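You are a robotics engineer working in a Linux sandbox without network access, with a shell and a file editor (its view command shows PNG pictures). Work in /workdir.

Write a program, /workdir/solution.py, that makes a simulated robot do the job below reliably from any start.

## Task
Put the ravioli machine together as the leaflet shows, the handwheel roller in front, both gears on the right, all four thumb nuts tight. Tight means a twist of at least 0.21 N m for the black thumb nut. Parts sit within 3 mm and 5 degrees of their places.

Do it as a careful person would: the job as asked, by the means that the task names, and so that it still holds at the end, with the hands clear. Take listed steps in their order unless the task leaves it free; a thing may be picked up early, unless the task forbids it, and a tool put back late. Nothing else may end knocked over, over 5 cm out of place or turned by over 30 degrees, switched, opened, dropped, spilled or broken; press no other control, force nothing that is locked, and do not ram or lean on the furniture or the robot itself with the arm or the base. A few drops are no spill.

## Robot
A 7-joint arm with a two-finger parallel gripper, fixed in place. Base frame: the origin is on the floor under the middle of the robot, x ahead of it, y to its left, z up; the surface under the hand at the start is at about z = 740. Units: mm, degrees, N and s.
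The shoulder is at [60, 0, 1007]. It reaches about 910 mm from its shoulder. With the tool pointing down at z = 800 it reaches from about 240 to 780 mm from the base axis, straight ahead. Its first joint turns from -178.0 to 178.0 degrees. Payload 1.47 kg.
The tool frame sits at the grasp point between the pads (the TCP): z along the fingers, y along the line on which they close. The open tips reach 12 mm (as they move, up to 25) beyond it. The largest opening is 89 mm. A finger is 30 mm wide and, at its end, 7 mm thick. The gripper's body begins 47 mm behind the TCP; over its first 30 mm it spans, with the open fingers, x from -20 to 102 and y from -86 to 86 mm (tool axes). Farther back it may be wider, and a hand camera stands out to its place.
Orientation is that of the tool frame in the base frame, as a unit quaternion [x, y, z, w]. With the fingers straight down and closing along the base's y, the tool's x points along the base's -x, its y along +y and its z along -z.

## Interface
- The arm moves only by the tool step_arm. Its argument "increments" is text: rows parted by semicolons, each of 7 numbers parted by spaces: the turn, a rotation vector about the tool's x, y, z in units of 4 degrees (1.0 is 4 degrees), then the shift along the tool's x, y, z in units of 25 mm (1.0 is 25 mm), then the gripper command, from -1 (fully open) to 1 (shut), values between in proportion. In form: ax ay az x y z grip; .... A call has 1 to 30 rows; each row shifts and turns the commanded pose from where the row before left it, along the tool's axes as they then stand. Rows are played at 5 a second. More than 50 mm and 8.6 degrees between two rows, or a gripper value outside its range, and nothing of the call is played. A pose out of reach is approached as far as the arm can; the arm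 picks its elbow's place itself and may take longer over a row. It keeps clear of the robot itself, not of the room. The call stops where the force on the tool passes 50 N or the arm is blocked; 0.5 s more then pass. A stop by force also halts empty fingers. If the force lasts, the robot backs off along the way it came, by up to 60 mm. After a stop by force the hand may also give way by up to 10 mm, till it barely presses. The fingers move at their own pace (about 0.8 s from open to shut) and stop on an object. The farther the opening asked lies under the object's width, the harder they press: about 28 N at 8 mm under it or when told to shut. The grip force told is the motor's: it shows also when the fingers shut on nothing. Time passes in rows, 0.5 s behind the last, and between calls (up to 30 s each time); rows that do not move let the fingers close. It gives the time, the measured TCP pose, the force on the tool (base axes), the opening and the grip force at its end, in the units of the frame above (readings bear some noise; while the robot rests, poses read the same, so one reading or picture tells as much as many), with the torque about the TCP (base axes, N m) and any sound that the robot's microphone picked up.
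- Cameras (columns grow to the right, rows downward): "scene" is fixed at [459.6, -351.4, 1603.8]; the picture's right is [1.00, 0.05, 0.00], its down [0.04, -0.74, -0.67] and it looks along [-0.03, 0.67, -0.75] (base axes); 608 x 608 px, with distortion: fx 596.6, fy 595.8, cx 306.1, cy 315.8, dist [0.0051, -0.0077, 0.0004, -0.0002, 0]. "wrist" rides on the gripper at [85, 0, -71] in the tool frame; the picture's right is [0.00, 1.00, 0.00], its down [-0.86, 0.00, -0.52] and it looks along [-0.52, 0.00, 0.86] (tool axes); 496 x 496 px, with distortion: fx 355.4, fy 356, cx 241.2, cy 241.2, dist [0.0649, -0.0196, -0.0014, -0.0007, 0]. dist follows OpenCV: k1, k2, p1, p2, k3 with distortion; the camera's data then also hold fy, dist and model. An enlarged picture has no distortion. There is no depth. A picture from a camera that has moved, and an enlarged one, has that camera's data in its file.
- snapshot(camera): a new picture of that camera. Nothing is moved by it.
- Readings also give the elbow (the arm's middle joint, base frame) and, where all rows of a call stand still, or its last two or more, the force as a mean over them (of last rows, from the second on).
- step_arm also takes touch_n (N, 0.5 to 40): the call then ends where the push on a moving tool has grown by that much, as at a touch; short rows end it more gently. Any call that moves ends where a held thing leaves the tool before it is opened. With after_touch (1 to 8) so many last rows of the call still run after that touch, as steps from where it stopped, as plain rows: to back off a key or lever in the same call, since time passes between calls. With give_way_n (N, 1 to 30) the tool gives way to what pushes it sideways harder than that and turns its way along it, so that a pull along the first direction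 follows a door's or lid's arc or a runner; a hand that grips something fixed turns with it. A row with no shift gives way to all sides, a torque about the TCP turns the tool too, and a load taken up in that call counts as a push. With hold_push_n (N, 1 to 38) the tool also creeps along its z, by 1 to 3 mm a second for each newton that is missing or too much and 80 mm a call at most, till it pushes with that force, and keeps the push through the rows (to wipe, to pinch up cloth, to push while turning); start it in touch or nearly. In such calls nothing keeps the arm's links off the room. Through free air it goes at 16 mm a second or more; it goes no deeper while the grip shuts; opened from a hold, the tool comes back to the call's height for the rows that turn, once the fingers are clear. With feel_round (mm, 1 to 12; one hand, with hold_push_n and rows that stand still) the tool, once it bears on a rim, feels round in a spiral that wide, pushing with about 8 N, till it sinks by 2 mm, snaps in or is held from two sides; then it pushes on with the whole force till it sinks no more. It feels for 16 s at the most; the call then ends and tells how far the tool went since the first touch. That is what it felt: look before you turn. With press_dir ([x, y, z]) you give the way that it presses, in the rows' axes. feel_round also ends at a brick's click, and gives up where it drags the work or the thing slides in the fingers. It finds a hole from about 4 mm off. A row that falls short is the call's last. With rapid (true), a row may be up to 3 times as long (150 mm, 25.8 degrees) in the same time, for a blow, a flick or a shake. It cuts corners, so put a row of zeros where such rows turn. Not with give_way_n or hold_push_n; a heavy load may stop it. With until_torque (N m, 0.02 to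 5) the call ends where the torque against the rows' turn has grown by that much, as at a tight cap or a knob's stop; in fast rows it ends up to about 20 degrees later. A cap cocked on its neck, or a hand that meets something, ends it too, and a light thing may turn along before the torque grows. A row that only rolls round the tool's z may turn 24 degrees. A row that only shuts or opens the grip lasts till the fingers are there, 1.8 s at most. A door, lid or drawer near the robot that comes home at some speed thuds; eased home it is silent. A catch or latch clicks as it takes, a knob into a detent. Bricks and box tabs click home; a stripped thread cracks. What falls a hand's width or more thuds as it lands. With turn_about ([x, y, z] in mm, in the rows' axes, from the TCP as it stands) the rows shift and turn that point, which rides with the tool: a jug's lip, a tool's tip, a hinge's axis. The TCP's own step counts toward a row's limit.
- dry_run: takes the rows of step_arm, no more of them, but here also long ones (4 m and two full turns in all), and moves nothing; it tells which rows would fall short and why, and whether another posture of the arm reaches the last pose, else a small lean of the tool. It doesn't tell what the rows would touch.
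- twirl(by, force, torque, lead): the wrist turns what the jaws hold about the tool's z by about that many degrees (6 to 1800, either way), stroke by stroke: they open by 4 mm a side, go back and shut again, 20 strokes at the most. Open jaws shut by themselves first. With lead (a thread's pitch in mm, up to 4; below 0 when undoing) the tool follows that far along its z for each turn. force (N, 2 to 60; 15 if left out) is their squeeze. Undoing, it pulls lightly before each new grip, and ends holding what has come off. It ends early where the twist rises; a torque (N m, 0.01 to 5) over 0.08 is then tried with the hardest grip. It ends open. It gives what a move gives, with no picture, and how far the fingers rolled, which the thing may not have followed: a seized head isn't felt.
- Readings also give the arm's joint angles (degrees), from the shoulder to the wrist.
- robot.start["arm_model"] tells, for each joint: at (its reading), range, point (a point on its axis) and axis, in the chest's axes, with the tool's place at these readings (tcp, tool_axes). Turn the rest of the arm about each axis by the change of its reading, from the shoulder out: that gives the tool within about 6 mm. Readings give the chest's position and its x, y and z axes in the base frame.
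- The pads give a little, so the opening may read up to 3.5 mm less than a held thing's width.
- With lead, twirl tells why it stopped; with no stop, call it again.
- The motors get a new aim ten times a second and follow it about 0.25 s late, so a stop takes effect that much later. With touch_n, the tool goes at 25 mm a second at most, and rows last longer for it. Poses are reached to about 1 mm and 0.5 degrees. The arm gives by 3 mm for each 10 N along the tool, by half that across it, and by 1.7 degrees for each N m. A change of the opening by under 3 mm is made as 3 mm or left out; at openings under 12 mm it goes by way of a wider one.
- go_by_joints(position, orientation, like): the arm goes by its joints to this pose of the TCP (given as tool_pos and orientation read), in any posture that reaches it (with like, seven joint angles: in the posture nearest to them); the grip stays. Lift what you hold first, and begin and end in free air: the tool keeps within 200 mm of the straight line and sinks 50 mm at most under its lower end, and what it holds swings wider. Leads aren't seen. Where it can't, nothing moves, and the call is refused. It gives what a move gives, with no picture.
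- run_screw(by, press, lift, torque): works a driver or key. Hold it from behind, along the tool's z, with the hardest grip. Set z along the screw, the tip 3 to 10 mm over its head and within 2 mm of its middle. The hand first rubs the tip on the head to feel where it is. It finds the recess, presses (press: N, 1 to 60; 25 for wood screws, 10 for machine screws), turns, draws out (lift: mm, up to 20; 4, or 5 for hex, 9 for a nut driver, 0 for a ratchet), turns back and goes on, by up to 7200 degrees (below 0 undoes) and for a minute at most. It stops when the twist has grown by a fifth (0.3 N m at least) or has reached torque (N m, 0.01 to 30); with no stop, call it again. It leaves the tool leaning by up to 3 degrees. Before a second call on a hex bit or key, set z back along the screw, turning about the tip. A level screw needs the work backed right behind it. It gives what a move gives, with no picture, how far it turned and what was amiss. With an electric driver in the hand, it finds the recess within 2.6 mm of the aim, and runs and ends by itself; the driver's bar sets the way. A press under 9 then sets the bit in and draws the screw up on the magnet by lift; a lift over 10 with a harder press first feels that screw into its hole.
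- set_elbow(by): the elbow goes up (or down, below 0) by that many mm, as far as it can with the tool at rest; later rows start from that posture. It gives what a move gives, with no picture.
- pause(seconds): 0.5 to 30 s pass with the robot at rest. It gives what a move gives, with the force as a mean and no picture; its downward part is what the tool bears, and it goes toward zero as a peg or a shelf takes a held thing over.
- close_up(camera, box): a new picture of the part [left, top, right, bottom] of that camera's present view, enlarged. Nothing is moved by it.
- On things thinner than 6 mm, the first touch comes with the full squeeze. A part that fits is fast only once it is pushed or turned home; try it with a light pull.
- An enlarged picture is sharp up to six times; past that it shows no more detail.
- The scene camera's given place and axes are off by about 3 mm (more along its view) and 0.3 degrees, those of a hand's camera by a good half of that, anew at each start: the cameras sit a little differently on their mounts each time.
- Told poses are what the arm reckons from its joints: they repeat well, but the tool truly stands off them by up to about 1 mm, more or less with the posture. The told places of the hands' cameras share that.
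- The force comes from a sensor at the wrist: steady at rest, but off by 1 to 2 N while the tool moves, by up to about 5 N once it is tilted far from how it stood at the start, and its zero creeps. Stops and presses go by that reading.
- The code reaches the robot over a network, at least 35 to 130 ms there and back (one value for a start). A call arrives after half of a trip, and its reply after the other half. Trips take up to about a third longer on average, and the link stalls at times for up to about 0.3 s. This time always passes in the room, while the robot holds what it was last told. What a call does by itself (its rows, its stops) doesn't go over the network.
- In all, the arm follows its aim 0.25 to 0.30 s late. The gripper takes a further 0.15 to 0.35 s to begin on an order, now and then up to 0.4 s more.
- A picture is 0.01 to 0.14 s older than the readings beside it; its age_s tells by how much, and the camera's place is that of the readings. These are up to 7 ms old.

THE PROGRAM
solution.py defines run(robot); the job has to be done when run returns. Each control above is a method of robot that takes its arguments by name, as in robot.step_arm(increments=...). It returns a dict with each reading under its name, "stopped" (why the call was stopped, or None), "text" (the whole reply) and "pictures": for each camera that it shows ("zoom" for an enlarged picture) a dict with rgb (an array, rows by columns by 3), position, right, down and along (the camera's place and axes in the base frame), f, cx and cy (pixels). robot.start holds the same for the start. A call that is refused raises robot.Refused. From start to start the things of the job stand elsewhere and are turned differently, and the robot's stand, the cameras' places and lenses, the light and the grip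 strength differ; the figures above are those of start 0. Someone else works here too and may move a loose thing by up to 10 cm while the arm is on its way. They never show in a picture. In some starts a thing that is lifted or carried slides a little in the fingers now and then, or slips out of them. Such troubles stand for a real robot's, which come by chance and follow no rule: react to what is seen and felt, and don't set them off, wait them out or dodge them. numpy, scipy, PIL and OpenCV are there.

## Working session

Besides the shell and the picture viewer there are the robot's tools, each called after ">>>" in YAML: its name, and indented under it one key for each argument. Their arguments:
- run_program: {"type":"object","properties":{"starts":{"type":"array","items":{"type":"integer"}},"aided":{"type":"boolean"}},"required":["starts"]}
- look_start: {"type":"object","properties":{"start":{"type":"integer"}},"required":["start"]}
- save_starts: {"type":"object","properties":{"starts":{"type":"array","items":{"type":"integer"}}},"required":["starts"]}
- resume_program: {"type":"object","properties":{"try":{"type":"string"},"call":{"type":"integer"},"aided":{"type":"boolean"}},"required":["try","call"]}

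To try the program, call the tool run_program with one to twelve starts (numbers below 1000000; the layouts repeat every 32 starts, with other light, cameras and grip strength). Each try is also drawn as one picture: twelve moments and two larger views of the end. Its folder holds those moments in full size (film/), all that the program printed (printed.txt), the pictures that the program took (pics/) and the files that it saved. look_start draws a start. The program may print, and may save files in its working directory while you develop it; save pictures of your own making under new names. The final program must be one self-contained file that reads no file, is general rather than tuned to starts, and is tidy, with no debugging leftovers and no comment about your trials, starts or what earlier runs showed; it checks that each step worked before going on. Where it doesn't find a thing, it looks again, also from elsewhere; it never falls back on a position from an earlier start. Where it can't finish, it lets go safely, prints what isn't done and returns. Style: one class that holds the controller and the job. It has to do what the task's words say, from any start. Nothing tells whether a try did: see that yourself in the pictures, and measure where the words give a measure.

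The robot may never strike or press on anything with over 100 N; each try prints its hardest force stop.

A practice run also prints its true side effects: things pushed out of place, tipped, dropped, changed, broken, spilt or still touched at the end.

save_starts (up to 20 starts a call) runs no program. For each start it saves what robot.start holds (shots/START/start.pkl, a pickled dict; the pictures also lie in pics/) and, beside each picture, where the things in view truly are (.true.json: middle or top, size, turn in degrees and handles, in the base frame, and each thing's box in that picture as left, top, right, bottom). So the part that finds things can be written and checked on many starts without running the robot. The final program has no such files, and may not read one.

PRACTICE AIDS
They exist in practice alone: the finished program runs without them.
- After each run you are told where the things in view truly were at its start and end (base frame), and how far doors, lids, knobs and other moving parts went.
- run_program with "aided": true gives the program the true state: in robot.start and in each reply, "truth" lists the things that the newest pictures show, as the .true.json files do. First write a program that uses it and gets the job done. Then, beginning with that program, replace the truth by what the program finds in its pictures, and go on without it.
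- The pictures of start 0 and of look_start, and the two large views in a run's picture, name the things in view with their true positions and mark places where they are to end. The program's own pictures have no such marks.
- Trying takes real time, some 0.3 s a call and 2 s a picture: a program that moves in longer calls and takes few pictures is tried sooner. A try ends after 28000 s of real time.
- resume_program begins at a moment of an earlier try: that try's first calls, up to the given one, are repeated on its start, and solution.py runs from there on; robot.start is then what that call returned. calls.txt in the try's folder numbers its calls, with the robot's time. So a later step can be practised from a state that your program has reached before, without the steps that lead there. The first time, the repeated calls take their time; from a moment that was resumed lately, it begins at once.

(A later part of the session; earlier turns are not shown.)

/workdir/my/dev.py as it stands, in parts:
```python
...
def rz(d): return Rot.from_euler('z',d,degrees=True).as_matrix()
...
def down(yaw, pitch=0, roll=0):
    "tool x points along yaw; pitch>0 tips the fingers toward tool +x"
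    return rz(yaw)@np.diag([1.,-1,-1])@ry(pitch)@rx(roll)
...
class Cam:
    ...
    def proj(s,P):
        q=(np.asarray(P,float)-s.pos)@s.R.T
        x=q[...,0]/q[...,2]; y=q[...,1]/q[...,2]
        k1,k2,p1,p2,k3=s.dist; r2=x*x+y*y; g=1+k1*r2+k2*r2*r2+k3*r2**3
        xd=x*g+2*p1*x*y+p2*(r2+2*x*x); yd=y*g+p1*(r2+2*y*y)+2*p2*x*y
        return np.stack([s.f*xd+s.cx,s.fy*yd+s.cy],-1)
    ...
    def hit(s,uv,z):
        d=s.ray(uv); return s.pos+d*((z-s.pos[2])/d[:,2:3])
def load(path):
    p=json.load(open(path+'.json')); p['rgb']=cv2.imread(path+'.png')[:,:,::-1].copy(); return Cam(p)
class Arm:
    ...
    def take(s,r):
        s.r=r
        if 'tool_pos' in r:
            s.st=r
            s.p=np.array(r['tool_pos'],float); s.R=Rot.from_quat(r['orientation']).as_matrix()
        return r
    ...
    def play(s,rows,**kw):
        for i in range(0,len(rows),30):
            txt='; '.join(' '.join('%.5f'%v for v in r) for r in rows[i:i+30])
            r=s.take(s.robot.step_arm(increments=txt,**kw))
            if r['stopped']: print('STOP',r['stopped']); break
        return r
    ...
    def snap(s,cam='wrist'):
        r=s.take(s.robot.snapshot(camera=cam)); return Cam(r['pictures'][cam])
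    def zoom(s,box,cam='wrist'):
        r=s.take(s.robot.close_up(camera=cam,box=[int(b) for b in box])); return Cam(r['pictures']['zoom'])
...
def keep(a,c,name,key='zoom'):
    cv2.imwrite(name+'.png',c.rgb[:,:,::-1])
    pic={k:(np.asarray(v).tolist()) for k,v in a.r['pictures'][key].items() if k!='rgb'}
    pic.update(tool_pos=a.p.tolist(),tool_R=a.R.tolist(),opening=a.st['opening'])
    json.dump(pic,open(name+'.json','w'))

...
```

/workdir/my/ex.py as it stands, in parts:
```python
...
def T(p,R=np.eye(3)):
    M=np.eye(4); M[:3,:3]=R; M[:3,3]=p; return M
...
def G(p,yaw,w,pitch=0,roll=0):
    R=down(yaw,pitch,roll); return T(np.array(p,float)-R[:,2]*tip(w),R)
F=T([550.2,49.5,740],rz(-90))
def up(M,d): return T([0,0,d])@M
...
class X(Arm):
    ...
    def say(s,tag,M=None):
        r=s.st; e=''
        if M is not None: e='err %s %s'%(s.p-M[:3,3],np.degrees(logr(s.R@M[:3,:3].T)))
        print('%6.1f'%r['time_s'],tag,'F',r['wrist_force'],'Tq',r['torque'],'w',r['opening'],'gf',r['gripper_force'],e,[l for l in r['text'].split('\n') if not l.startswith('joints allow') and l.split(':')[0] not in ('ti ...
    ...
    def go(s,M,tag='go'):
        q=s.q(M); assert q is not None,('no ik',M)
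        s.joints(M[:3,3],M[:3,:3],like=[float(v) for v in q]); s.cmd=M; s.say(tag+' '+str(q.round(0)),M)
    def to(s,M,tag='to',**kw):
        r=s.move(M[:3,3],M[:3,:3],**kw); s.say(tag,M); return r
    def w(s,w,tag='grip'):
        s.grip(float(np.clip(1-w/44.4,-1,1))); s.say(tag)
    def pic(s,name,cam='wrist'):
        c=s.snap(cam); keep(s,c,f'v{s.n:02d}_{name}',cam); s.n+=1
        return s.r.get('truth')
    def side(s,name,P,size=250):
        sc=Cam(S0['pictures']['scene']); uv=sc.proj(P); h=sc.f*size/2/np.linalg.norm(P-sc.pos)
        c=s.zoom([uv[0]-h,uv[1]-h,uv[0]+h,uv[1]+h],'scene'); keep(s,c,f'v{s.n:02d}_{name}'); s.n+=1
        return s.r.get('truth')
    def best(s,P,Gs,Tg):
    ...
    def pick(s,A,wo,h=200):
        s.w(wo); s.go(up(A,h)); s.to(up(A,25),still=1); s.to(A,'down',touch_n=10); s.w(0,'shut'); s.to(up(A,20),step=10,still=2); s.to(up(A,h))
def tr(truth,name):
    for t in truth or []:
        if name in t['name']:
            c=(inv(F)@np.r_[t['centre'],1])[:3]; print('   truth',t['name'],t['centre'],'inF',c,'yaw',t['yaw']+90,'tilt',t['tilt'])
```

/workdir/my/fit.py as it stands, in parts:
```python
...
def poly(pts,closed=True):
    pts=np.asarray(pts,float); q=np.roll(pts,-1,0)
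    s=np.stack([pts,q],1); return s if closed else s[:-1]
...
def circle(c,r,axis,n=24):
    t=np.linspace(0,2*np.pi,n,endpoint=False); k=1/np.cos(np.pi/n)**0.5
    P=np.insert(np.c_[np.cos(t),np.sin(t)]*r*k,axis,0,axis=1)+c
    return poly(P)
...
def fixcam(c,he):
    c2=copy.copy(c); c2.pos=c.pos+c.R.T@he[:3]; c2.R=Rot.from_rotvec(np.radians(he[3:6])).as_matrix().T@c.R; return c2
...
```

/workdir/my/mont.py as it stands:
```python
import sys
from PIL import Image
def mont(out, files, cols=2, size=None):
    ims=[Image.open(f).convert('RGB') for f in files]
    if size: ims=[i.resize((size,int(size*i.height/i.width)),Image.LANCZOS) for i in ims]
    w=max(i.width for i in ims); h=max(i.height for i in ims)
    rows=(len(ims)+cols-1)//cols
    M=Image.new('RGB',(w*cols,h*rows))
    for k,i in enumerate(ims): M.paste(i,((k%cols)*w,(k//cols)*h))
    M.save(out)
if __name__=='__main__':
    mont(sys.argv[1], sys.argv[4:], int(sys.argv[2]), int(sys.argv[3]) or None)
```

>>> resume_program:
  try: "009_start6"
  call: 136
  aided: true

```text
start 6: the program crashed; ended at 219 s after 13 calls; force stops 0; side effects: none; picture: runs/010_start6/film.png
truly, at the start (base frame, mm): white lower bearing middle [363.0, 374.0, 751.0], turned 22.0 degrees; blue upper bearing middle [367.0, 314.0, 751.0], turned -70.0 degrees; white lower bearing middle [375.0, 159.0, 751.0], turned -72.0 degrees; blue upper bearing middle [549.0, 553.0, 751.0], turned -67.0 degrees; white lower bearing middle [392.0, 516.0, 751.0], turned -4.0 degrees; blue upper bearing middle [422.0, 333.0, 751.0], turned -33.0 degrees; white lower bearing middle [420.0, -51.0, 751.0], turned -53.0 degrees; blue upper bearing middle [407.0, 101.0, 751.0], turned 137.0 degrees; handwheel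 roller middle [552.0, 303.0, 776.0], turned -87.0 degrees; plain roller middle [632.0, 293.0, 776.0], turned -87.0 degrees; catch pan middle [514.0, -460.0, 750.0], turned -55.0 degrees; yellow finger guard middle [614.0, -253.0, 771.0], turned -104.0 degrees; clamp bar middle [432.0, -284.0, 754.0], turned -58.0 degrees; yellow finger guard middle [653.0, -263.0, 771.0], turned -104.0 degrees; clamp bar middle [396.0, -138.0, 754.0], turned -122.0 degrees; filling hopper middle [664.0, -44.0, 772.0], turned 84.0 degrees
truly, at the end (base frame, mm): white lower bearing middle [577.0, 135.0, 827.0], turned -90.0 degrees; blue upper bearing middle [379.0, 368.0, 751.0], turned -77.0 degrees; white lower bearing middle [577.0, -35.0, 827.0], turned -90.0 degrees; blue upper bearing middle [549.0, 553.0, 751.0], turned -67.0 degrees; white lower bearing middle [524.0, 135.0, 827.0], turned -90.0 degrees; blue upper bearing middle [422.0, 333.0, 751.0], turned -33.0 degrees; white lower bearing middle [523.0, -35.0, 827.0], turned -90.0 degrees; blue upper bearing middle [407.0, 101.0, 751.0], turned 137.0 degrees; handwheel roller middle [632.0, 310.0, 776.0], turned -87.0 degrees; plain roller middle [577.0, 42.0, 838.0], turned -90.0 degrees; catch pan middle [551.0, 50.0, 758.0], turned -90.0 degrees; yellow finger guard middle [614.0, -253.0, 771.0], turned -104.0 degrees; clamp bar middle [432.0, -284.0, 754.0], turned -58.0 degrees; yellow finger guard middle [653.0, -263.0, 771.0], turned -104.0 degrees; clamp bar middle [396.0, -138.0, 754.0], turned -122.0 degrees; filling hopper middle [664.0, -44.0, 772.0], turned 84.0 degrees
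 201.5 grip F [-0.3, 0.2, -0.4] Tq [-0.02, -0.05, -0.05] w 36.1 gf 0.0  ['mean force: [-0.2, 0.22, -0.41]']
 204.1 go [ 46.  -6.   0. 122.   0.  64.  26.] F [0.0, 0.1, -0.1] Tq [-0.01, 0.0, -0.02] w 36.1 gf 0.0 err [-0.3   0.6   0.04] [-0.23 -0.04  0.04] []
 205.9 to F [0.1, 0.1, 0.0] Tq [-0.03, 0.03, -0.01] w 36.1 gf 0.1 err [-0.4  -0.2   0.74] [-0.23 -0.04 -0.08] []
 207.5 down F [0.3, 0.2, -0.1] Tq [-0.02, 0.05, -0.02] w 36.1 gf 0.0 err [0.3  0.3  0.44] [-0.23 -0.04 -0.08] []
 208.9 shut F [0.1, 0.0, 0.1] Tq [0.0, 0.02, -0.02] w 0.0 gf 21.3  ['mean force: [0.07, 0.08, 0.11]']
 210.3 to F [0.1, 0.1, -0.2] Tq [-0.02, 0.02, -0.02] w 0.0 gf 21.9 err [-0.2  -0.2   0.34] [-0.23 -0.04 -0.08] ['mean force: [-0.02, 0.0, 0.01]']
 212.0 to F [0.1, -0.1, -0.5] Tq [0.0, 0.02, -0.01] w 0.0 gf 21.8 err [-0.4   0.2  -0.36] [-0.23 -0.04 -0.08] []
 213.5 go [15. 11.  0. 97.  0. 72. 15.] F [0.0, -0.1, -0.1] Tq [0.01, 0.0, -0.02] w 0.0 gf 22.0 err [ 0.7  -1.2  -0.16] [ 0.34  0.11 -0.34] []
 215.1 to F [0.2, 0.3, 0.0] Tq [-0.05, 0.05, -0.02] w 0.0 gf 21.2 err [ 0.   -0.3   0.74] [ 0.23  0.11 -0.11] ['mean force: [0.21, 0.11, -0.32]']
 216.5 down F [0.2, -0.1, -0.2] Tq [0.01, 0.04, -0.01] w 0.0 gf 21.8 err [ 0.   -0.3   0.54] [ 0.23  0.11 -0.11] []
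 217.9 grip F [0.3, 0.0, -0.1] Tq [0.0, 0.05, -0.01] w 32.8 gf 0.1  ['mean force: [0.34, -0.02, -0.07]']
 219.2 to F [0.1, -0.2, -0.3] Tq [0.03, 0.01, -0.01] w 32.8 gf 0.0 err [ 0.   -0.2   0.64] [ 0.23  0.11 -0.11] []
Traceback (most recent call last):
  File "solution.py", line 10, in run
    P=T([x,y,740],rz(yaw)); A,B=a.best(P,[G([0,0,14],90,25)],F@T([85*sx,26.5*sy,98]))
                                ~~~~~~^^^^^^^^^^^^^^^^^^^^^^^^^^^^^^^^^^^^^^^^^^^^^^^
  File "/workdir/my/ex.py", line 54, in best
    return min(o)[2:]
           ~~~^^^
ValueError: min() iterable argument is empty
```

View /workdir/runs/010_start6/film.png

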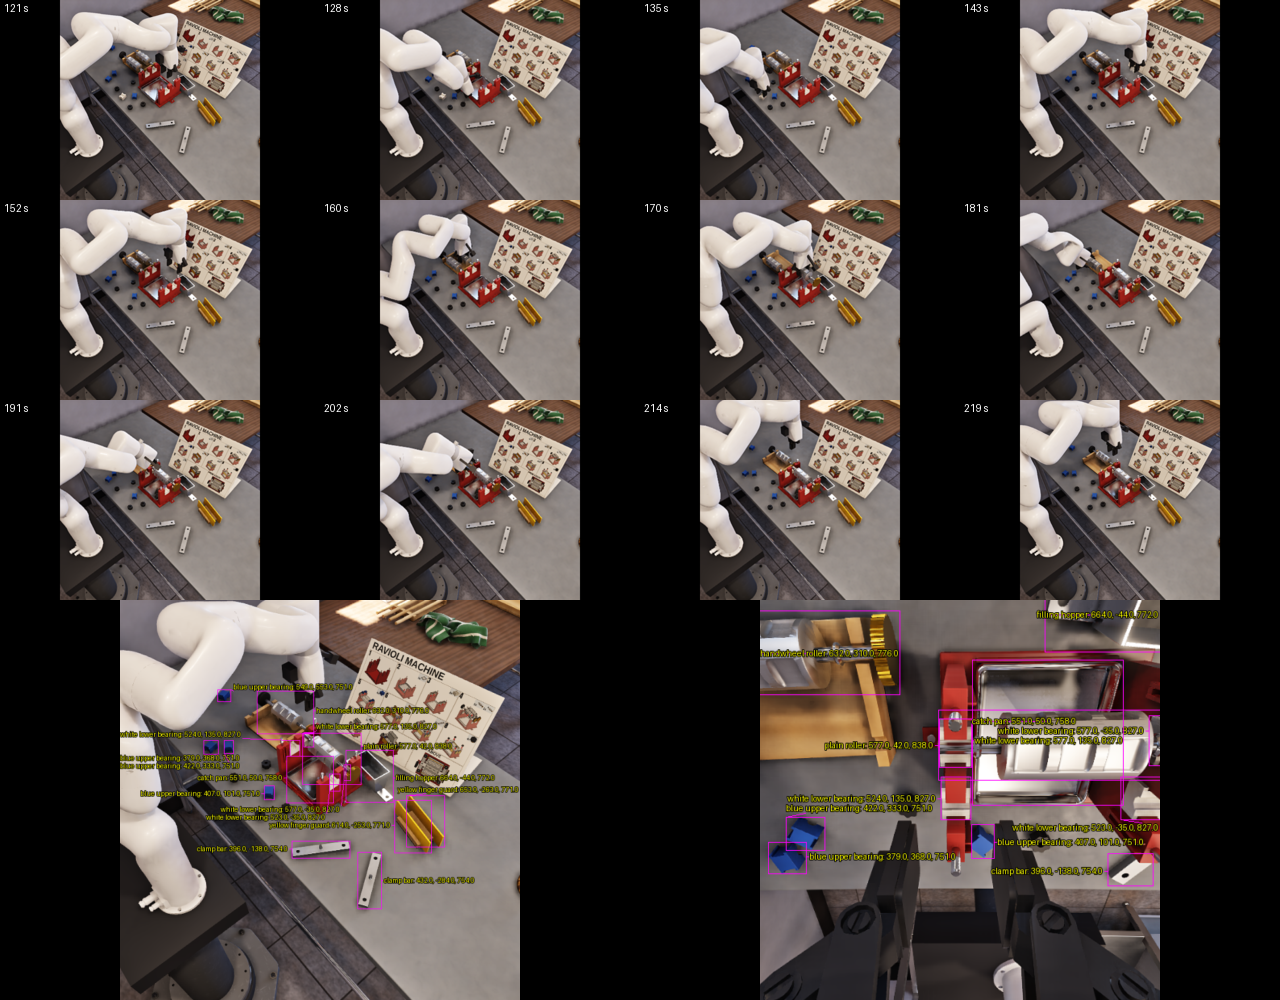

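```bash
cd /workdir/runs; diff <(cut -d' ' -f1- 009_start6/calls.txt) <(cut -d' ' -f1- 010_start6/calls.txt) | grep -v '^---' | awk 'NR%6==1' | head -50; head -5 010_start6/printed.txt | cut -c1-200
```

```text
126,136c126,149
< 131 197.1 s step_arm
> 126 188.1 s step_arm
> 132 195.4 s close_up
> 138 204.1 s go_by_joints
> 144 213.5 s go_by_joints
 201.5 grip F [-0.3, 0.2, -0.4] Tq [-0.02, -0.05, -0.05] w 36.1 gf 0.0  ['mean force: [-0.2, 0.22, -0.41]']
 204.1 go [ 46.  -6.   0. 122.   0.  64.  26.] F [0.0, 0.1, -0.1] Tq [-0.01, 0.0, -0.02] w 36.1 gf 0.0 err [-0.3   0.6   0.04] [-0.23 -0.04  0.04] []
 205.9 to F [0.1, 0.1, 0.0] Tq [-0.03, 0.03, -0.01] w 36.1 gf 0.1 err [-0.4  -0.2   0.74] [-0.23 -0.04 -0.08] []
 207.5 down F [0.3, 0.2, -0.1] Tq [-0.02, 0.05, -0.02] w 36.1 gf 0.0 err [0.3  0.3  0.44] [-0.23 -0.04 -0.08] []
 208.9 shut F [0.1, 0.0, 0.1] Tq [0.0, 0.02, -0.02] w 0.0 gf 21.3  ['mean force: [0.07, 0.08, 0.11]']
```

```bash
cd /workdir/my; cat > ../solution.py <<'E'
import sys; sys.path.insert(0,'/workdir/my')
from ex import *
def run(robot):
    a=X(robot,1-36/44.4)
    for (x,y),sy in zip([(653,-263),(614,-253)],(1,-1)):
        P=T([x,y,746],rz(-104)); A,B=a.best(P,[G([0,0,38],0,4)],F@T([0,60*sy,68]))
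        a.pick(A,20); a.go(up(B,130)); a.to(up(B,56),still=2); a.pic('guard'); a.to(up(B,10),'down',touch_n=6)
        a.w(12); a.to(up(B,100)); 
    tr(a.side('guard',F[:3,3]+[0,0,70]),'guard')
    for (x,y,yaw),sx in zip([(432,-284,-58),(396,-138,-122)],(1,-1)):
        P=T([x,y,740],rz(yaw)); A,B=a.best(P,[G([0,0,3.5],90,24)],F@T([85*sx,0,120]))
        a.pick(A,36); a.go(up(B,130)); a.to(up(B,36),still=2); a.pic('bar'); a.to(up(B,-2),'down',touch_n=6)
        a.w(34); a.to(up(B,100)); 
    tr(a.side('bar',F[:3,3]+[0,0,70]),'bar')
    a.go(T([330,100,960],down(0,25))); t=a.pic('nuts'); tr(t,'nut')
    nuts=[n for n in t if 'nut' in n['name']]
    for n,(sx,sy),off in zip(nuts,[(1,-1),(-1,-1)],(0,22.5)):
        P=T([*n['centre'][:2],740],rz(n['yaw'])); A,B=a.best(P,[G([0,0,4],y+off,27) for y in (0,45,90,135)],F@T([85*sx,60*sy,148]))
        a.pick(A,40); a.go(up(B,80)); a.to(up(B,8),still=2); a.pic('nut'); a.side('nut',B[:3,3],120); a.to(up(B,-6),'down',touch_n=3)
        tr(a.side('nut',B[:3,3],120),'nut')
        for i in range(5):
            r=a.take(robot.twirl(by=1800,force=15,torque=0.3,lead=1.25)); a.say('twirl',B); print(r['joint angles'])
            tr(a.side('nut',B[:3,3],120),'nut')
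            if 'twist' in r['text'] and i>1: break
        a.cmd=a.M; a.g=1-40/44.4; a.w(40); a.to(up(a.cmd,100))
E
```

```text
(no output)
```

>>> resume_program:
  try: "008_start6"
  call: 82
  aided: true

```text
start 6: the program ran to its end; ended at 212 s after 59 calls; force stops 0; side effects: none; picture: runs/011_start6/film.png
truly, at the start (base frame, mm): white lower bearing middle [363.0, 374.0, 751.0], turned 22.0 degrees; blue upper bearing middle [367.0, 314.0, 751.0], turned -70.0 degrees; white lower bearing middle [375.0, 159.0, 751.0], turned -72.0 degrees; blue upper bearing middle [549.0, 553.0, 751.0], turned -67.0 degrees; white lower bearing middle [392.0, 516.0, 751.0], turned -4.0 degrees; blue upper bearing middle [422.0, 333.0, 751.0], turned -33.0 degrees; white lower bearing middle [420.0, -51.0, 751.0], turned -53.0 degrees; blue upper bearing middle [407.0, 101.0, 751.0], turned 137.0 degrees; handwheel roller middle [552.0, 303.0, 776.0], turned -87.0 degrees; plain roller middle [632.0, 293.0, 776.0], turned -87.0 degrees; catch pan middle [514.0, -460.0, 750.0], turned -55.0 degrees; yellow finger guard middle [614.0, -253.0, 771.0], turned -104.0 degrees; clamp bar middle [432.0, -284.0, 754.0], turned -58.0 degrees; yellow finger guard middle [653.0, -263.0, 771.0], turned -104.0 degrees; clamp bar middle [396.0, -138.0, 754.0], turned -122.0 degrees; filling hopper middle [664.0, -44.0, 772.0], turned 84.0 degrees
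truly, at the end (base frame, mm): white lower bearing middle [576.0, 135.0, 827.0], turned -90.0 degrees; blue upper bearing middle [367.0, 314.0, 751.0], turned -70.0 degrees; white lower bearing middle [354.0, 143.0, 751.0], turned -72.0 degrees; blue upper bearing middle [549.0, 553.0, 751.0], turned -67.0 degrees; white lower bearing middle [524.0, 135.0, 827.0], turned -90.0 degrees; blue upper bearing middle [422.0, 333.0, 751.0], turned -33.0 degrees; white lower bearing middle [523.0, -35.0, 827.0], turned -90.0 degrees; blue upper bearing middle [407.0, 101.0, 751.0], turned 137.0 degrees; handwheel roller middle [552.0, 303.0, 776.0], turned -87.0 degrees; plain roller middle [632.0, 293.0, 776.0], turned -87.0 degrees; catch pan middle [534.0, 50.0, 761.0], turned -90.0 degrees; yellow finger guard middle [490.0, 51.0, 833.0], turned 90.0 degrees; clamp bar middle [550.0, -35.0, 874.0], turned -90.0 degrees; yellow finger guard middle [610.0, 51.0, 833.0], turned 90.0 degrees; clamp bar middle [445.0, -161.0, 754.0], turned -122.0 degrees; filling hopper middle [664.0, -44.0, 772.0], turned 84.0 degrees
se now lies on the row's line, as far along as the tool got
 185.0 down F [0.4, 0.1, -0.2] Tq [-0.03, 0.03, -0.01] w 24.0 gf 28.0 err [0.8  0.1  4.52] [-0.11 -0.23  0.  ] ['mean force: [-0.07, 0.1, 0.1]']
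 186.3 grip F [-0.1, 0.1, -0.1] Tq [-0.02, -0.01, -0.02] w 34.3 gf 0.0  ['mean force: [-0.01, -0.06, -0.01]']
 187.5 to F [0.3, 0.1, -0.3] Tq [-0.01, 0.06, -0.02] w 34.3 gf 0.1 err [-0.5  -0.6  -0.18] [0.23 0.34 0.11] []
 188.3 grip F [0.1, -0.2, 0.2] Tq [0.03, 0.03, -0.02] w 34.3 gf 0.0  ['mean force: [0.09, -0.07, 0.06]']
 190.5 go [-22. -20.   0. 137.   0.  63.  10.] F [0.2, 0.2, 0.0] Tq [-0.03, 0.04, -0.02] w 34.3 gf 0.0 err [0.7  0.6  0.32] [ 0.11 -0.03  0.2 ] []
 192.3 to F [-0.2, -0.1, 0.1] Tq [0.01, -0.02, -0.01] w 34.3 gf 0.0 err [0.3  0.8  0.12] [ 0.11 -0.03  0.2 ] []
STOP stopped in row 1: the force on the tool changed by as much as was asked; the commanded pose now lies on the row's line, as far along as the tool got
 195.7 down F [0.3, 0.5, 2.9] Tq [0.11, -0.01, -0.04] w 34.3 gf 0.1 err [0.   0.5  7.92] [ 0.19 -0.17  0.2 ] ['mean force: [0.5, 0.16, 1.64]']
 196.9 shut F [-0.8, 0.7, 2.4] Tq [-0.04, 0.0, -0.02] w 0.0 gf 22.1  ['mean force: [-0.35, 0.63, 3.22]']
STOP stopped in row 3: the held thing left the tool; the commanded pose is now the measured one
 198.7 to F [-0.2, -0.1, 0.0] Tq [0.01, -0.04, -0.02] w 0.0 gf 22.6 err [ 0.   -0.3  -0.48] [-0.27  0.32  0.06] ['mean force: [-0.13, -0.07, -0.06]']
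 200.4 to F [-0.3, -0.1, -0.6] Tq [0.01, -0.04, -0.02] w 0.0 gf 23.2 err [-0.9   0.6  -0.68] [-0.19  0.17 -0.05] []
 202.7 go [ 15.   6.   0. 101.   0.  73.  15.] F [0.0, -0.1, 0.0] Tq [0.01, 0.01, -0.01] w 0.0 gf 22.6 err [ 0.   -1.   -0.38] [ 0.11  0.11 -0.11] []
 205.1 to F [-0.1, 0.0, -0.1] Tq [0.0, -0.01, -0.02] w 0.0 gf 22.5 err [-0.2   0.1   0.42] [ 0.11  0.11 -0.11] ['mean force: [0.07, 0.18, -0.41]']
 207.3 down F [0.0, -0.2, 0.3] Tq [0.03, 0.01, -0.02] w 0.0 gf 23.0 err [-0.1   0.   -0.38] [ 0.11  0.11 -0.11] []
 208.8 grip F [0.0, -0.1, 0.4] Tq [0.02, 0.0, -0.02] w 34.1 gf 0.1  ['mean force: [0.05, -0.04, 0.28]']
 210.0 to F [0.2, 0.1, -0.7] Tq [-0.02, 0.03, -0.02] w 34.1 gf 0.0 err [ 0.3   0.1  -0.38] [ 0.11  0.11 -0.11] []
   truth clamp bar [550.0, -35.0, 874.0] inF [ 84.5  -0.2 134. ] yaw 0.0 tilt 0
   truth clamp bar [445.0, -161.0, 754.0] inF [ 210.5 -105.2   14. ] yaw -32.0 tilt 0
 212.2 go [ 27. -59.   0. 169. -15.  48.  35.] F [-0.3, 0.2, -0.2] Tq [-0.02, -0.04, -0.03] w 34.1 gf 0.0 err [-0.5  0.7  0. ] [-0.14 -0.07  0.09] []
```

```bash
cd /workdir/my; ./pp 011 | sed -n 1,45p | cut -c1-150; python3 mont.py a.png 3 496 ../runs/011_start6/v0[0-8]*.png; tail -1 ../runs/011_start6/calls.txt
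```

```text
 122.2 grip F [0.1, 0.0, -0.1] Tq [0.01, 0.02, -0.02] w 19.6 gf 0.0  ['mean force: [0.14, -0.08, 0.01]']
 124.7 go [-24.  39.   0.  55.   0.  86.  80.] F [0.2, -0.1, -0.2] Tq [0.02, 0.05, -0.01] w 19.6 gf 0.0 err [ 0.   -0.2   0.43] [0.09 0.07 0.19] []
 126.5 to F [0.0, 0.0, -0.2] Tq [0.0, 0.01, -0.02] w 19.6 gf 0.1 err [-0.1   0.5   0.43] [-0.16  0.02 -0.22] []
 128.2 down F [0.2, 0.2, 0.0] Tq [-0.03, 0.05, -0.01] w 19.6 gf 0.0 err [0.1  0.7  0.63] [-0.16  0.02 -0.22] []
 129.4 shut F [0.3, 0.2, -0.1] Tq [-0.03, 0.06, -0.01] w 4.0 gf 25.5  ['mean force: [0.37, 0.14, -0.07]']
 130.8 to F [0.1, -0.1, -0.3] Tq [0.01, 0.03, -0.03] w 4.0 gf 26.1 err [ 0.3   0.1  -0.17] [-0.09 -0.07 -0.22] ['mean force: [0.06, 0.07, -0.35]']
 132.6 to F [0.2, 0.3, -0.4] Tq [-0.03, 0.04, -0.02] w 4.0 gf 26.0 err [-0.1  -0.1   0.83] [-0.09 -0.07 -0.22] []
 136.6 go [  5.  15.   0.  93.  -0.  72. -85.] F [-0.1, 0.1, -0.7] Tq [-0.01, 0.0, -0.02] w 4.0 gf 25.3 err [-0.3   0.3   0.53] [ 0.   -0.16 -0.  ] []
 138.0 to F [0.2, 0.0, -0.1] Tq [-0.01, 0.03, -0.02] w 4.0 gf 25.4 err [-0.2  -0.   -0.07] [ 0.   -0.16 -0.16] ['mean force: [0.45, -0.11, -0.5]']
 140.6 down F [-0.1, -0.1, -0.7] Tq [0.01, 0.0, -0.02] w 4.0 gf 26.0 err [ 0.1  -0.1   0.23] [ 0.   -0.16 -0.16] []
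 141.8 grip F [0.0, -0.2, -0.2] Tq [0.03, 0.01, -0.01] w 12.1 gf 0.1  ['mean force: [-0.04, -0.11, -0.35]']
 143.0 to F [0.5, 0.2, -0.2] Tq [-0.03, 0.07, -0.02] w 12.1 gf 0.0 err [-0.4   0.2  -0.47] [ 0.   -0.16 -0.16] []
 144.2 grip F [0.5, 0.0, 0.1] Tq [-0.01, 0.08, -0.02] w 20.0 gf 0.0  ['mean force: [0.31, 0.02, 0.05]']
 148.2 go [-25.  28.   0.  73.   0.  79.  79.] F [0.1, 0.2, 0.1] Tq [-0.02, 0.03, -0.02] w 20.0 gf 0.0 err [0.3  0.5  0.23] [ 0.02  0.16 -0.13] []
 150.1 to F [0.2, -0.1, 0.1] Tq [0.02, 0.04, -0.01] w 20.0 gf 0.0 err [-0.4   0.   -0.07] [0.02 0.16 0.03] []
 151.7 down F [0.1, -0.1, 0.3] Tq [0.02, 0.02, -0.02] w 20.0 gf 0.0 err [0.   0.   0.53] [0.02 0.16 0.03] []
 152.9 shut F [0.0, -0.1, 0.3] Tq [0.02, 0.03, -0.02] w 4.0 gf 25.8  ['mean force: [0.05, -0.04, 0.28]']
 154.3 to F [0.1, -0.2, -0.2] Tq [0.03, 0.02, -0.02] w 4.0 gf 25.9 err [-0.2   0.1   0.23] [0.   0.   0.03] ['mean force: [0.19, 0.01, -0.25]']
 155.9 to F [-0.1, 0.2, -0.6] Tq [-0.03, 0.0, -0.02] w 4.0 gf 26.0 err [ 0.    0.4  -0.07] [0.02 0.16 0.03] []
 159.9 go [  7.  -8.   0. 120.  -0.  68. -83.] F [-0.2, -0.2, -0.8] Tq [0.02, -0.02, -0.03] w 4.0 gf 26.0 err [ 0.1   0.2  -0.17] [-0.    0.16 -0.16] 
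 161.3 to F [-0.1, 0.0, -0.5] Tq [0.0, 0.0, -0.02] w 4.0 gf 26.0 err [-0.2  -0.1  -0.27] [-0.    0.16 -0.16] ['mean force: [0.14, 0.03, -0.98]']
 163.9 down F [-0.1, 0.2, -0.2] Tq [-0.03, 0.0, -0.01] w 4.0 gf 25.8 err [-0.    0.    0.33] [-0.    0.16 -0.16] []
 165.5 grip F [-0.1, 0.0, 0.2] Tq [-0.01, -0.01, -0.02] w 12.1 gf 0.2  ['mean force: [0.02, 0.11, 0.08]']
 166.7 to F [0.0, -0.1, -0.2] Tq [0.01, 0.0, -0.03] w 12.1 gf 0.1 err [ 0.2  -0.2   0.03] [ 0.    0.   -0.16] []
   truth yellow finger guard [490.0, 51.0, 833.0] inF [ -1.5 -60.2  93. ] yaw 180.0 tilt 0
   truth yellow finger guard [610.0, 51.0, 833.0] inF [-1.5 59.8 93. ] yaw 180.0 tilt 0
 168.2 grip F [0.1, 0.0, 0.0] Tq [0.0, 0.03, -0.03] w 36.1 gf 0.2  ['mean force: [0.09, -0.07, -0.09]']
 170.1 go [-37.  -0.   0. 117.  -0.  63. -69.] F [0.1, 0.4, 0.1] Tq [-0.06, 0.02, -0.01] w 36.1 gf 0.0 err [-0.6  -0.7  -0.28] [ 0.06 -0.22 -0.06] []
 171.9 to F [0.2, 0.0, -0.2] Tq [0.0, 0.03, -0.02] w 36.1 gf 0.1 err [-0.6  -0.3  -0.28] [-0.08 -0.14  0.05] []
 173.5 down F [0.1, 0.1, -0.2] Tq [-0.01, 0.03, -0.02] w 36.1 gf 0.1 err [0.   0.2  0.42] [-0.08 -0.14  0.16] []
 174.7 shut F [0.2, 0.2, -0.2] Tq [0.01, -0.01, -0.01] w 24.0 gf 28.0  ['mean force: [-0.06, 0.17, 0.06]']
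 176.1 to F [0.2, 0.1, -1.2] Tq [-0.02, 0.04, -0.02] w 24.0 gf 28.3 err [-0.1   0.2   0.12] [-0.08 -0.14  0.16] ['mean force: [0.01, 0.14, -1.02]']
 177.8 to F [0.2, 0.2, -1.5] Tq [-0.04, 0.03, -0.02] w 24.0 gf 27.3 err [-0.3  -0.4  -0.38] [0.   0.   0.16] []
 180.0 go [ -4.   3.   0. 105.   0.  72.  -4.] F [-0.2, -0.1, -0.9] Tq [0.01, -0.02, -0.02] w 24.0 gf 27.7 err [0.5  0.   0.72] [-0.34  0.    0.34] []
 181.6 to F [0.1, 0.2, -1.2] Tq [-0.03, 0.02, -0.01] w 24.0 gf 27.7 err [ 0.1   0.1  -0.28] [-0.11 -0.11  0.  ] ['mean force: [0.25, 0.11, -1.29]']
STOP TOUCH1
 185.0 down F [0.4, 0.1, -0.2] Tq [-0.03, 0.03, -0.01] w 24.0 gf 28.0 err [0.8  0.1  4.52] [-0.11 -0.23  0.  ] ['mean force: [-0.07, 0.1, 0.1]']
 186.3 grip F [-0.1, 0.1, -0.1] Tq [-0.02, -0.01, -0.02] w 34.3 gf 0.0  ['mean force: [-0.01, -0.06, -0.01]']
 187.5 to F [0.3, 0.1, -0.3] Tq [-0.01, 0.06, -0.02] w 34.3 gf 0.1 err [-0.5  -0.6  -0.18] [0.23 0.34 0.11] []
 188.3 grip F [0.1, -0.2, 0.2] Tq [0.03, 0.03, -0.02] w 34.3 gf 0.0  ['mean force: [0.09, -0.07, 0.06]']
 190.5 go [-22. -20.   0. 137.   0.  63.  10.] F [0.2, 0.2, 0.0] Tq [-0.03, 0.04, -0.02] w 34.3 gf 0.0 err [0.7  0.6  0.32] [ 0.11 -0.03  0.2 ] []
 192.3 to F [-0.2, -0.1, 0.1] Tq [0.01, -0.02, -0.01] w 34.3 gf 0.0 err [0.3  0.8  0.12] [ 0.11 -0.03  0.2 ] []
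STOP TOUCH1
 195.7 down F [0.3, 0.5, 2.9] Tq [0.11, -0.01, -0.04] w 34.3 gf 0.1 err [0.   0.5  7.92] [ 0.19 -0.17  0.2 ] ['mean force: [0.5, 0.16, 1.64]']
 196.9 shut F [-0.8, 0.7, 2.4] Tq [-0.04, 0.0, -0.02] w 0.0 gf 22.1  ['mean force: [-0.35, 0.63, 3.22]']
141 212.3 s snapshot
```

View /workdir/my/a.png

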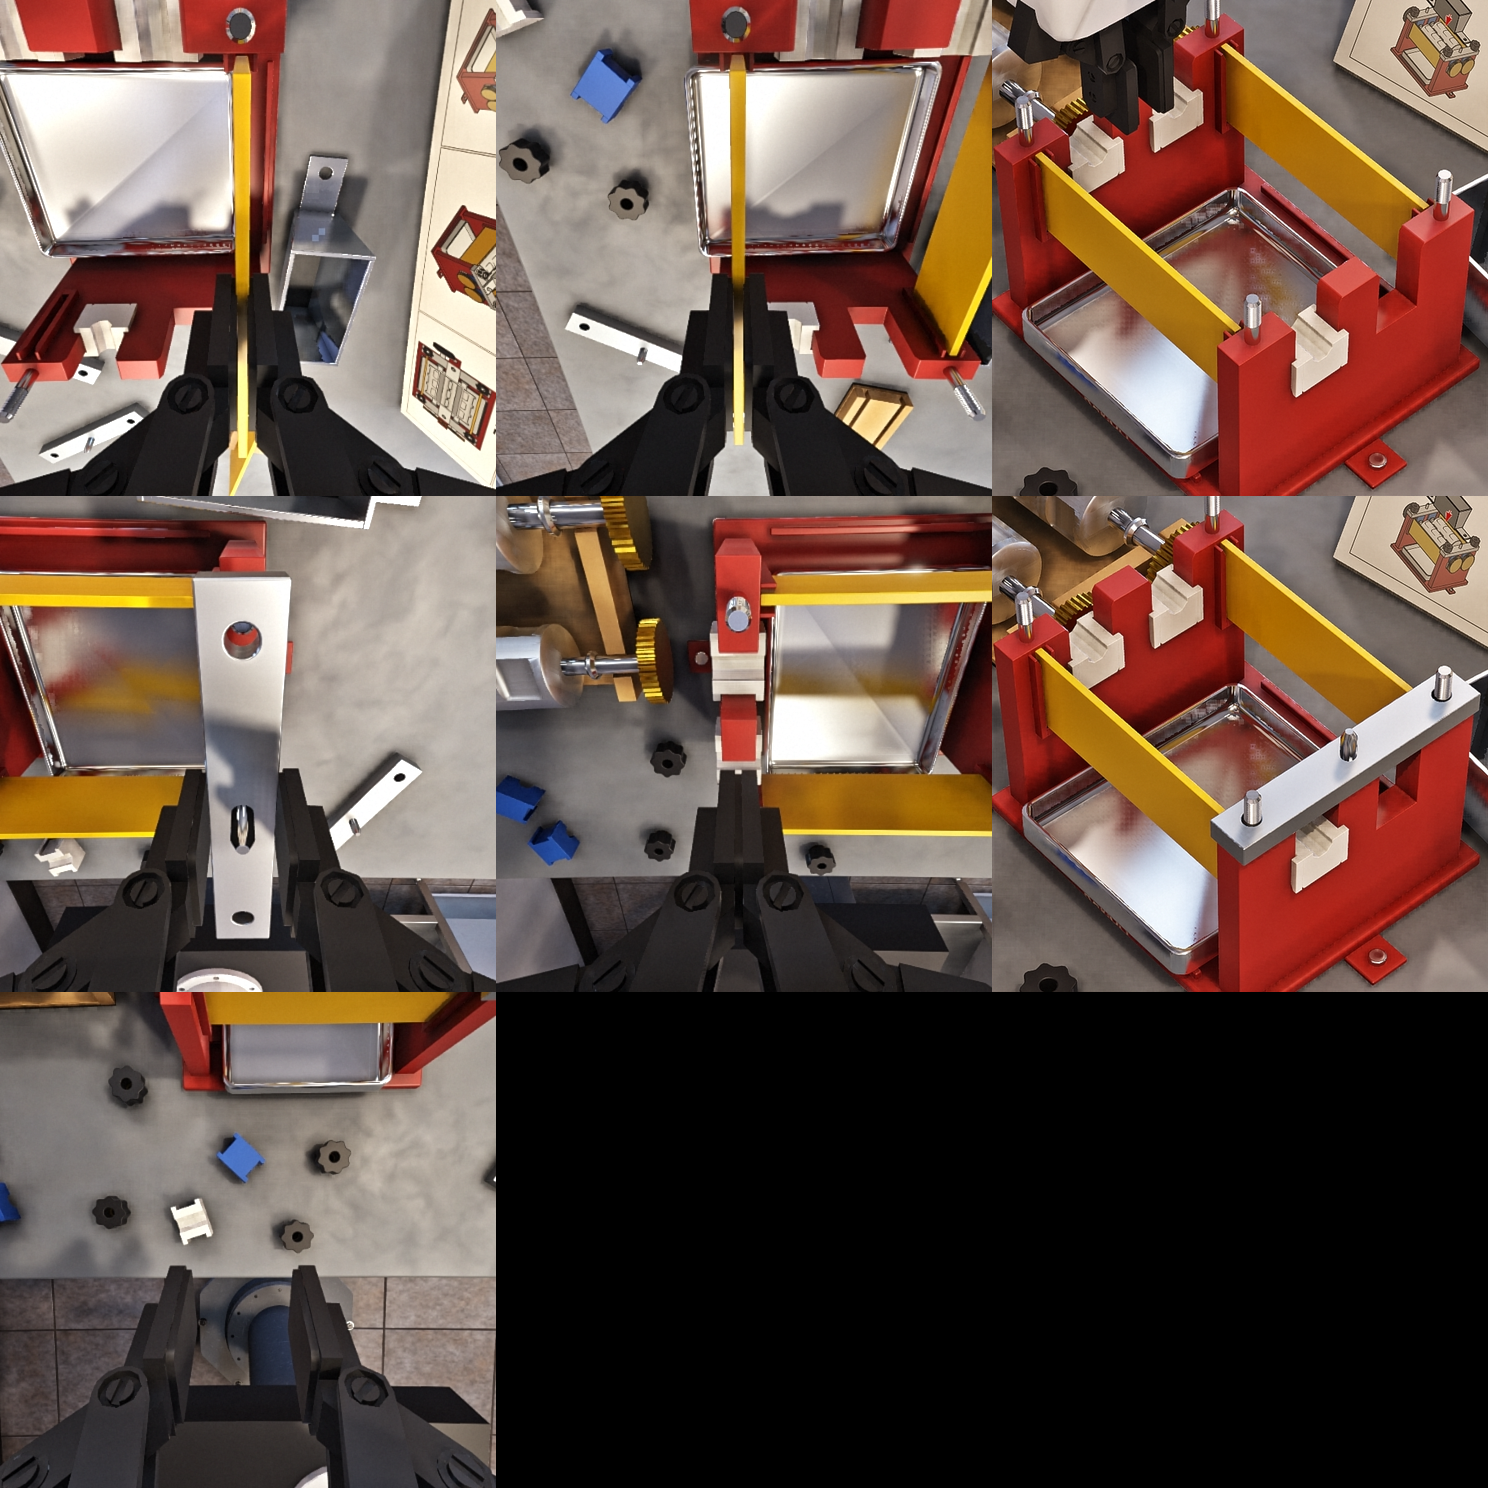

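```bash
cd /workdir/my; cat > ../solution.py <<'E'
import sys; sys.path.insert(0,'/workdir/my')
from ex import *
from fit import fit,poly,circle,fixcam
def nutm(p,eye):
    t=np.radians(np.arange(0,360,7.5)); r=13.3+1.2*np.cos(8*t)
    return np.concatenate([poly(np.c_[r*np.cos(t),r*np.sin(t),0*t+19]),circle([0,0,19],4.7,2,12)]),[]
def run(robot):
    a=X(robot,1-34/44.4)
    he=pickle.load(open('/workdir/my/frame2.pkl','rb'))[1]
    c=a.snap(); c2=fixcam(c,he)
    nuts=c2.hit([[334.5,165.5],[297.5,244.5],[127.5,92.5],[111.5,220.5]],759); print(nuts)
    P=T([445,-161,740],rz(-122)); A,B=a.best(P,[G([0,0,3.5],90,24)],F@T([-85,0,120]))
    a.pick(A,36); a.go(up(B,130)); a.to(up(B,36),still=2); a.to(up(B,-2),'down',touch_n=6)
    a.w(34); a.to(up(B,100)); 
    for n,(sx,sy),off in zip(nuts,[(1,-1),(-1,-1)],(0,22.5)):
        a.w(40); a.go(T([n[0]+10,n[1],860],down(0,10))); a.play([[0]*6+[a.g]]*2); cc=a.snap(); uv=cc.proj(n); z=a.zoom([uv[0]-60,uv[1]-60,uv[0]+60,uv[1]+60]); keep(a,z,f'v{a.n:02d}_nutz'); a.n+=1
        tr(a.r.get('truth'),'nut')
        n=fixcam(z,he).hit([np.mean(np.nonzero(cv2.morphologyEx((z.rgb.max(2)<0.62*np.median(z.rgb.max(2))).astype('u1'),cv2.MORPH_OPEN,np.ones((15,15))))[::-1],1)],752)[0]; print(n)
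        tt=[t for t in a.r['truth'] if 'nut' in t['name']]
        t=min(tt,key=lambda t:np.linalg.norm(t['centre']-n)); print(t)
        P=T([*t['centre'][:2],740],rz(t['yaw'])); A,B=a.best(P,[G([0,0,4],y+off,27) for y in (0,45,90,135)],F@T([85*sx,60*sy,148]))
        a.pick(A,40); a.go(up(B,80)); a.to(up(B,8),still=2); a.pic('nut'); a.side('nut',B[:3,3],120); a.to(up(B,-6),'down',touch_n=3)
        tr(a.side('nut',B[:3,3],120),'nut')
        for i in range(4):
            r=a.take(robot.twirl(by=1800,force=15,torque=0.3,lead=1.25)); a.say('twirl',B); print(r['joint angles'])
            tr(a.side('nut',B[:3,3],120),'nut')
        a.cmd=a.M; a.g=1-40/44.4; a.w(40); a.to(up(a.cmd,100))
E
```

```text
(no output)
```

>>> resume_program:
  try: "011_start6"
  call: 141
  aided: true

```text
start 6: the program crashed; ended at 245 s after 20 calls; force stops 0; side effects: none; picture: runs/012_start6/film.png
truly, at the start (base frame, mm): white lower bearing middle [363.0, 374.0, 751.0], turned 22.0 degrees; blue upper bearing middle [367.0, 314.0, 751.0], turned -70.0 degrees; white lower bearing middle [375.0, 159.0, 751.0], turned -72.0 degrees; blue upper bearing middle [549.0, 553.0, 751.0], turned -67.0 degrees; white lower bearing middle [392.0, 516.0, 751.0], turned -4.0 degrees; blue upper bearing middle [422.0, 333.0, 751.0], turned -33.0 degrees; white lower bearing middle [420.0, -51.0, 751.0], turned -53.0 degrees; blue upper bearing middle [407.0, 101.0, 751.0], turned 137.0 degrees; handwheel roller middle [552.0, 303.0, 776.0], turned -87.0 degrees; plain roller middle [632.0, 293.0, 776.0], turned -87.0 degrees; catch pan middle [514.0, -460.0, 750.0], turned -55.0 degrees; yellow finger guard middle [614.0, -253.0, 771.0], turned -104.0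 degrees; clamp bar middle [432.0, -284.0, 754.0], turned -58.0 degrees; yellow finger guard middle [653.0, -263.0, 771.0], turned -104.0 degrees; clamp bar middle [396.0, -138.0, 754.0], turned -122.0 degrees; filling hopper middle [664.0, -44.0, 772.0], turned 84.0 degrees
truly, at the end (base frame, mm): blue upper bearing middle [367.0, 314.0, 751.0], turned -70.0 degrees; white lower bearing middle [354.0, 143.0, 751.0], turned -72.0 degrees; blue upper bearing middle [549.0, 553.0, 751.0], turned -67.0 degrees; white lower bearing middle [524.0, 135.0, 827.0], turned -90.0 degrees; white lower bearing middle [523.0, -35.0, 827.0], turned -90.0 degrees; blue upper bearing middle [407.0, 101.0, 751.0], turned 137.0 degrees; plain roller middle [632.0, 293.0, 776.0], turned -87.0 degrees; catch pan middle [534.0, 50.0, 761.0], turned -90.0 degrees; yellow finger guard middle [490.0, 50.0, 833.0], turned 90.0 degrees; clamp bar middle [549.0, -36.0, 874.0], turned -90.0 degrees; yellow finger guard middle [638.0, -231.0, 760.0], turned -104.0 degrees; clamp bar middle [551.0, 135.0, 874.0], turned -90.0 degrees; filling hopper middle [664.0, -44.0, 772.0], turned 84.0 degrees; black thumb nut middle [362.0, 213.0, 749.0], turned 132.0 degrees; black thumb nut middle [341.0, 53.0, 749.0], turned -85.0 degrees; black thumb nut middle [408.0, 23.0, 749.0], turned -164.0 degrees
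 Tq [0.0, -0.04, -0.03] w 37.2 gf 0.0  ['mean force: [-0.2, 0.04, -0.15]']
 221.5 go [-23. -10.   0. 127.   0.  63.   9.] F [-0.3, 0.4, -0.2] Tq [-0.06, -0.03, -0.01] w 37.2 gf 0.2 err [ 0.3  -0.8  -0.08] [ 0.08 -0.14 -0.05] []
 223.3 to F [0.0, 0.1, -0.3] Tq [-0.01, 0.0, -0.02] w 37.2 gf 0.1 err [0.1  0.   0.72] [ 0.14  0.08 -0.05] []
STOP stopped in row 1: the force on the tool changed by as much as was asked; the commanded pose now lies on the row's line, as far along as the tool got
 225.9 down F [0.2, 0.8, 2.4] Tq [0.09, -0.04, -0.02] w 35.2 gf 0.6 err [ 0.6  -0.1   7.72] [ 0.19 -0.17  0.09] ['mean force: [0.0, 0.8, 2.12]']
 227.6 shut F [0.0, 0.8, 4.5] Tq [0.03, 0.06, -0.03] w 7.9 gf 27.7  ['mean force: [0.17, 0.68, 3.65]']
 229.0 to F [0.0, -0.1, -1.3] Tq [0.01, 0.02, -0.03] w 7.9 gf 27.8 err [-0.2   0.2  -0.98] [-0.16  0.28  0.09] ['mean force: [-0.04, -0.04, -1.21]']
 230.6 to F [0.2, -0.1, -1.5] Tq [0.01, 0.03, -0.02] w 7.9 gf 27.6 err [-0.3   0.7  -1.68] [-0.16  0.28  0.09] []
 232.9 go [ 15.   6.   0. 101.   0.  73.  15.] F [0.0, 0.0, -1.3] Tq [0.0, 0.0, -0.02] w 7.9 gf 28.1 err [ 0.2  -1.3  -0.28] [-0.34  0.11  0.  ] []
 235.4 to F [0.2, -1.8, -0.5] Tq [-0.04, 0.03, -0.1] w 7.9 gf 27.7 err [ 0.2  -0.9   0.02] [-0.11  0.11 -0.11] ['mean force: [0.36, -0.49, -0.16]']
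STOP stopped in row 1: the force on the tool changed by as much as was asked; the commanded pose now lies on the row's line, as far along as the tool got
 238.2 down F [-0.3, -0.4, -0.1] Tq [0.04, -0.02, -0.03] w 7.9 gf 27.9 err [-0.4   0.5  12.82] [0.   0.   0.11] ['mean force: [-0.31, -0.14, -0.08]']
 239.6 grip F [0.4, -0.1, 0.0] Tq [0.02, 0.06, -0.02] w 34.1 gf 0.1  ['mean force: [-0.15, 0.02, -0.06]']
 240.9 to F [0.1, 0.0, -0.5] Tq [0.0, 0.03, -0.02] w 34.1 gf 0.0 err [-0.2  -0.8  -0.48] [0.   0.   0.11] []
 242.2 grip F [0.0, 0.0, -0.3] Tq [0.0, 0.02, -0.02] w 40.0 gf 0.0  ['mean force: [0.13, -0.05, -0.3]']
 244.0 go [  4. -18.   0. 158.  -1.  30.   5.] F [-0.3, 0.2, -0.1] Tq [-0.03, -0.03, -0.04] w 40.0 gf 0.0 err [ 0.18  0.22 -0.5 ] [ 0.01  0.02 -0.11] []
[408.54  27.24 752.  ]
Traceback (most recent call last):
  File "solution.py", line 20, in run
    t=min(tt,key=lambda t:np.linalg.norm(t['centre']-n)); print(t)
ValueError: min() iterable argument is empty
```

```bash
cd /workdir/my; cat > ../solution.py <<'E'
import sys; sys.path.insert(0,'/workdir/my')
from ex import *
def run(robot):
    a=X(robot)
    a.go(T([450,0,1000],down(0)))
    for (x,y,yaw),sx in zip([(432,-284,-58),(396,-138,-122)],(1,-1)):
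        P=T([x,y,740],rz(yaw)); A,B=a.best(P,[G([0,0,3.5],90,24)],F@T([85*sx,0,120]))
        a.pick(A,36); a.go(up(B,130)); a.to(up(B,36),still=2); a.to(up(B,-2),'down',touch_n=6)
        a.w(34); a.to(up(B,100)); 
    for (x,y,yaw),(sx,sy),off in zip([(341,53,-85),(408,23,-164),(362,213,132)],[(1,-1),(-1,-1),(1,1)],(0,22.5,22.5)):
        P=T([x,y,740],rz(yaw)); A,B=a.best(P,[G([0,0,4],y+off,27) for y in (0,45,90,135)],F@T([85*sx,60*sy,148]))
        a.pick(A,40); a.go(up(B,80)); a.to(up(B,8),still=2); a.pic('nut'); a.to(up(B,-6),'down',touch_n=3)
        a.side('nut',B[:3,3],120)
        if a.st['opening']>10:
          for i in range(4):
            r=a.take(robot.twirl(by=1800,force=15,torque=0.3,lead=1.25)); a.say('twirl',B); print(r['joint angles'])
          a.side('nut',B[:3,3],120)
        a.cmd=a.M; a.g=1-40/44.4; a.w(40); a.to(up(a.cmd,100))
    P=T([664,-44,740],rz(84)); A,B=a.best(P,[G([0,0,45],0,56)],F@T([0,0,132]))
    a.pick(A,70,230); a.go(up(B,80)); a.to(up(B,24),still=2); a.pic('hopper'); a.to(up(B,-2),'down',touch_n=6); a.w(70); a.to(up(B,80))
E
```

```text
(no output)
```

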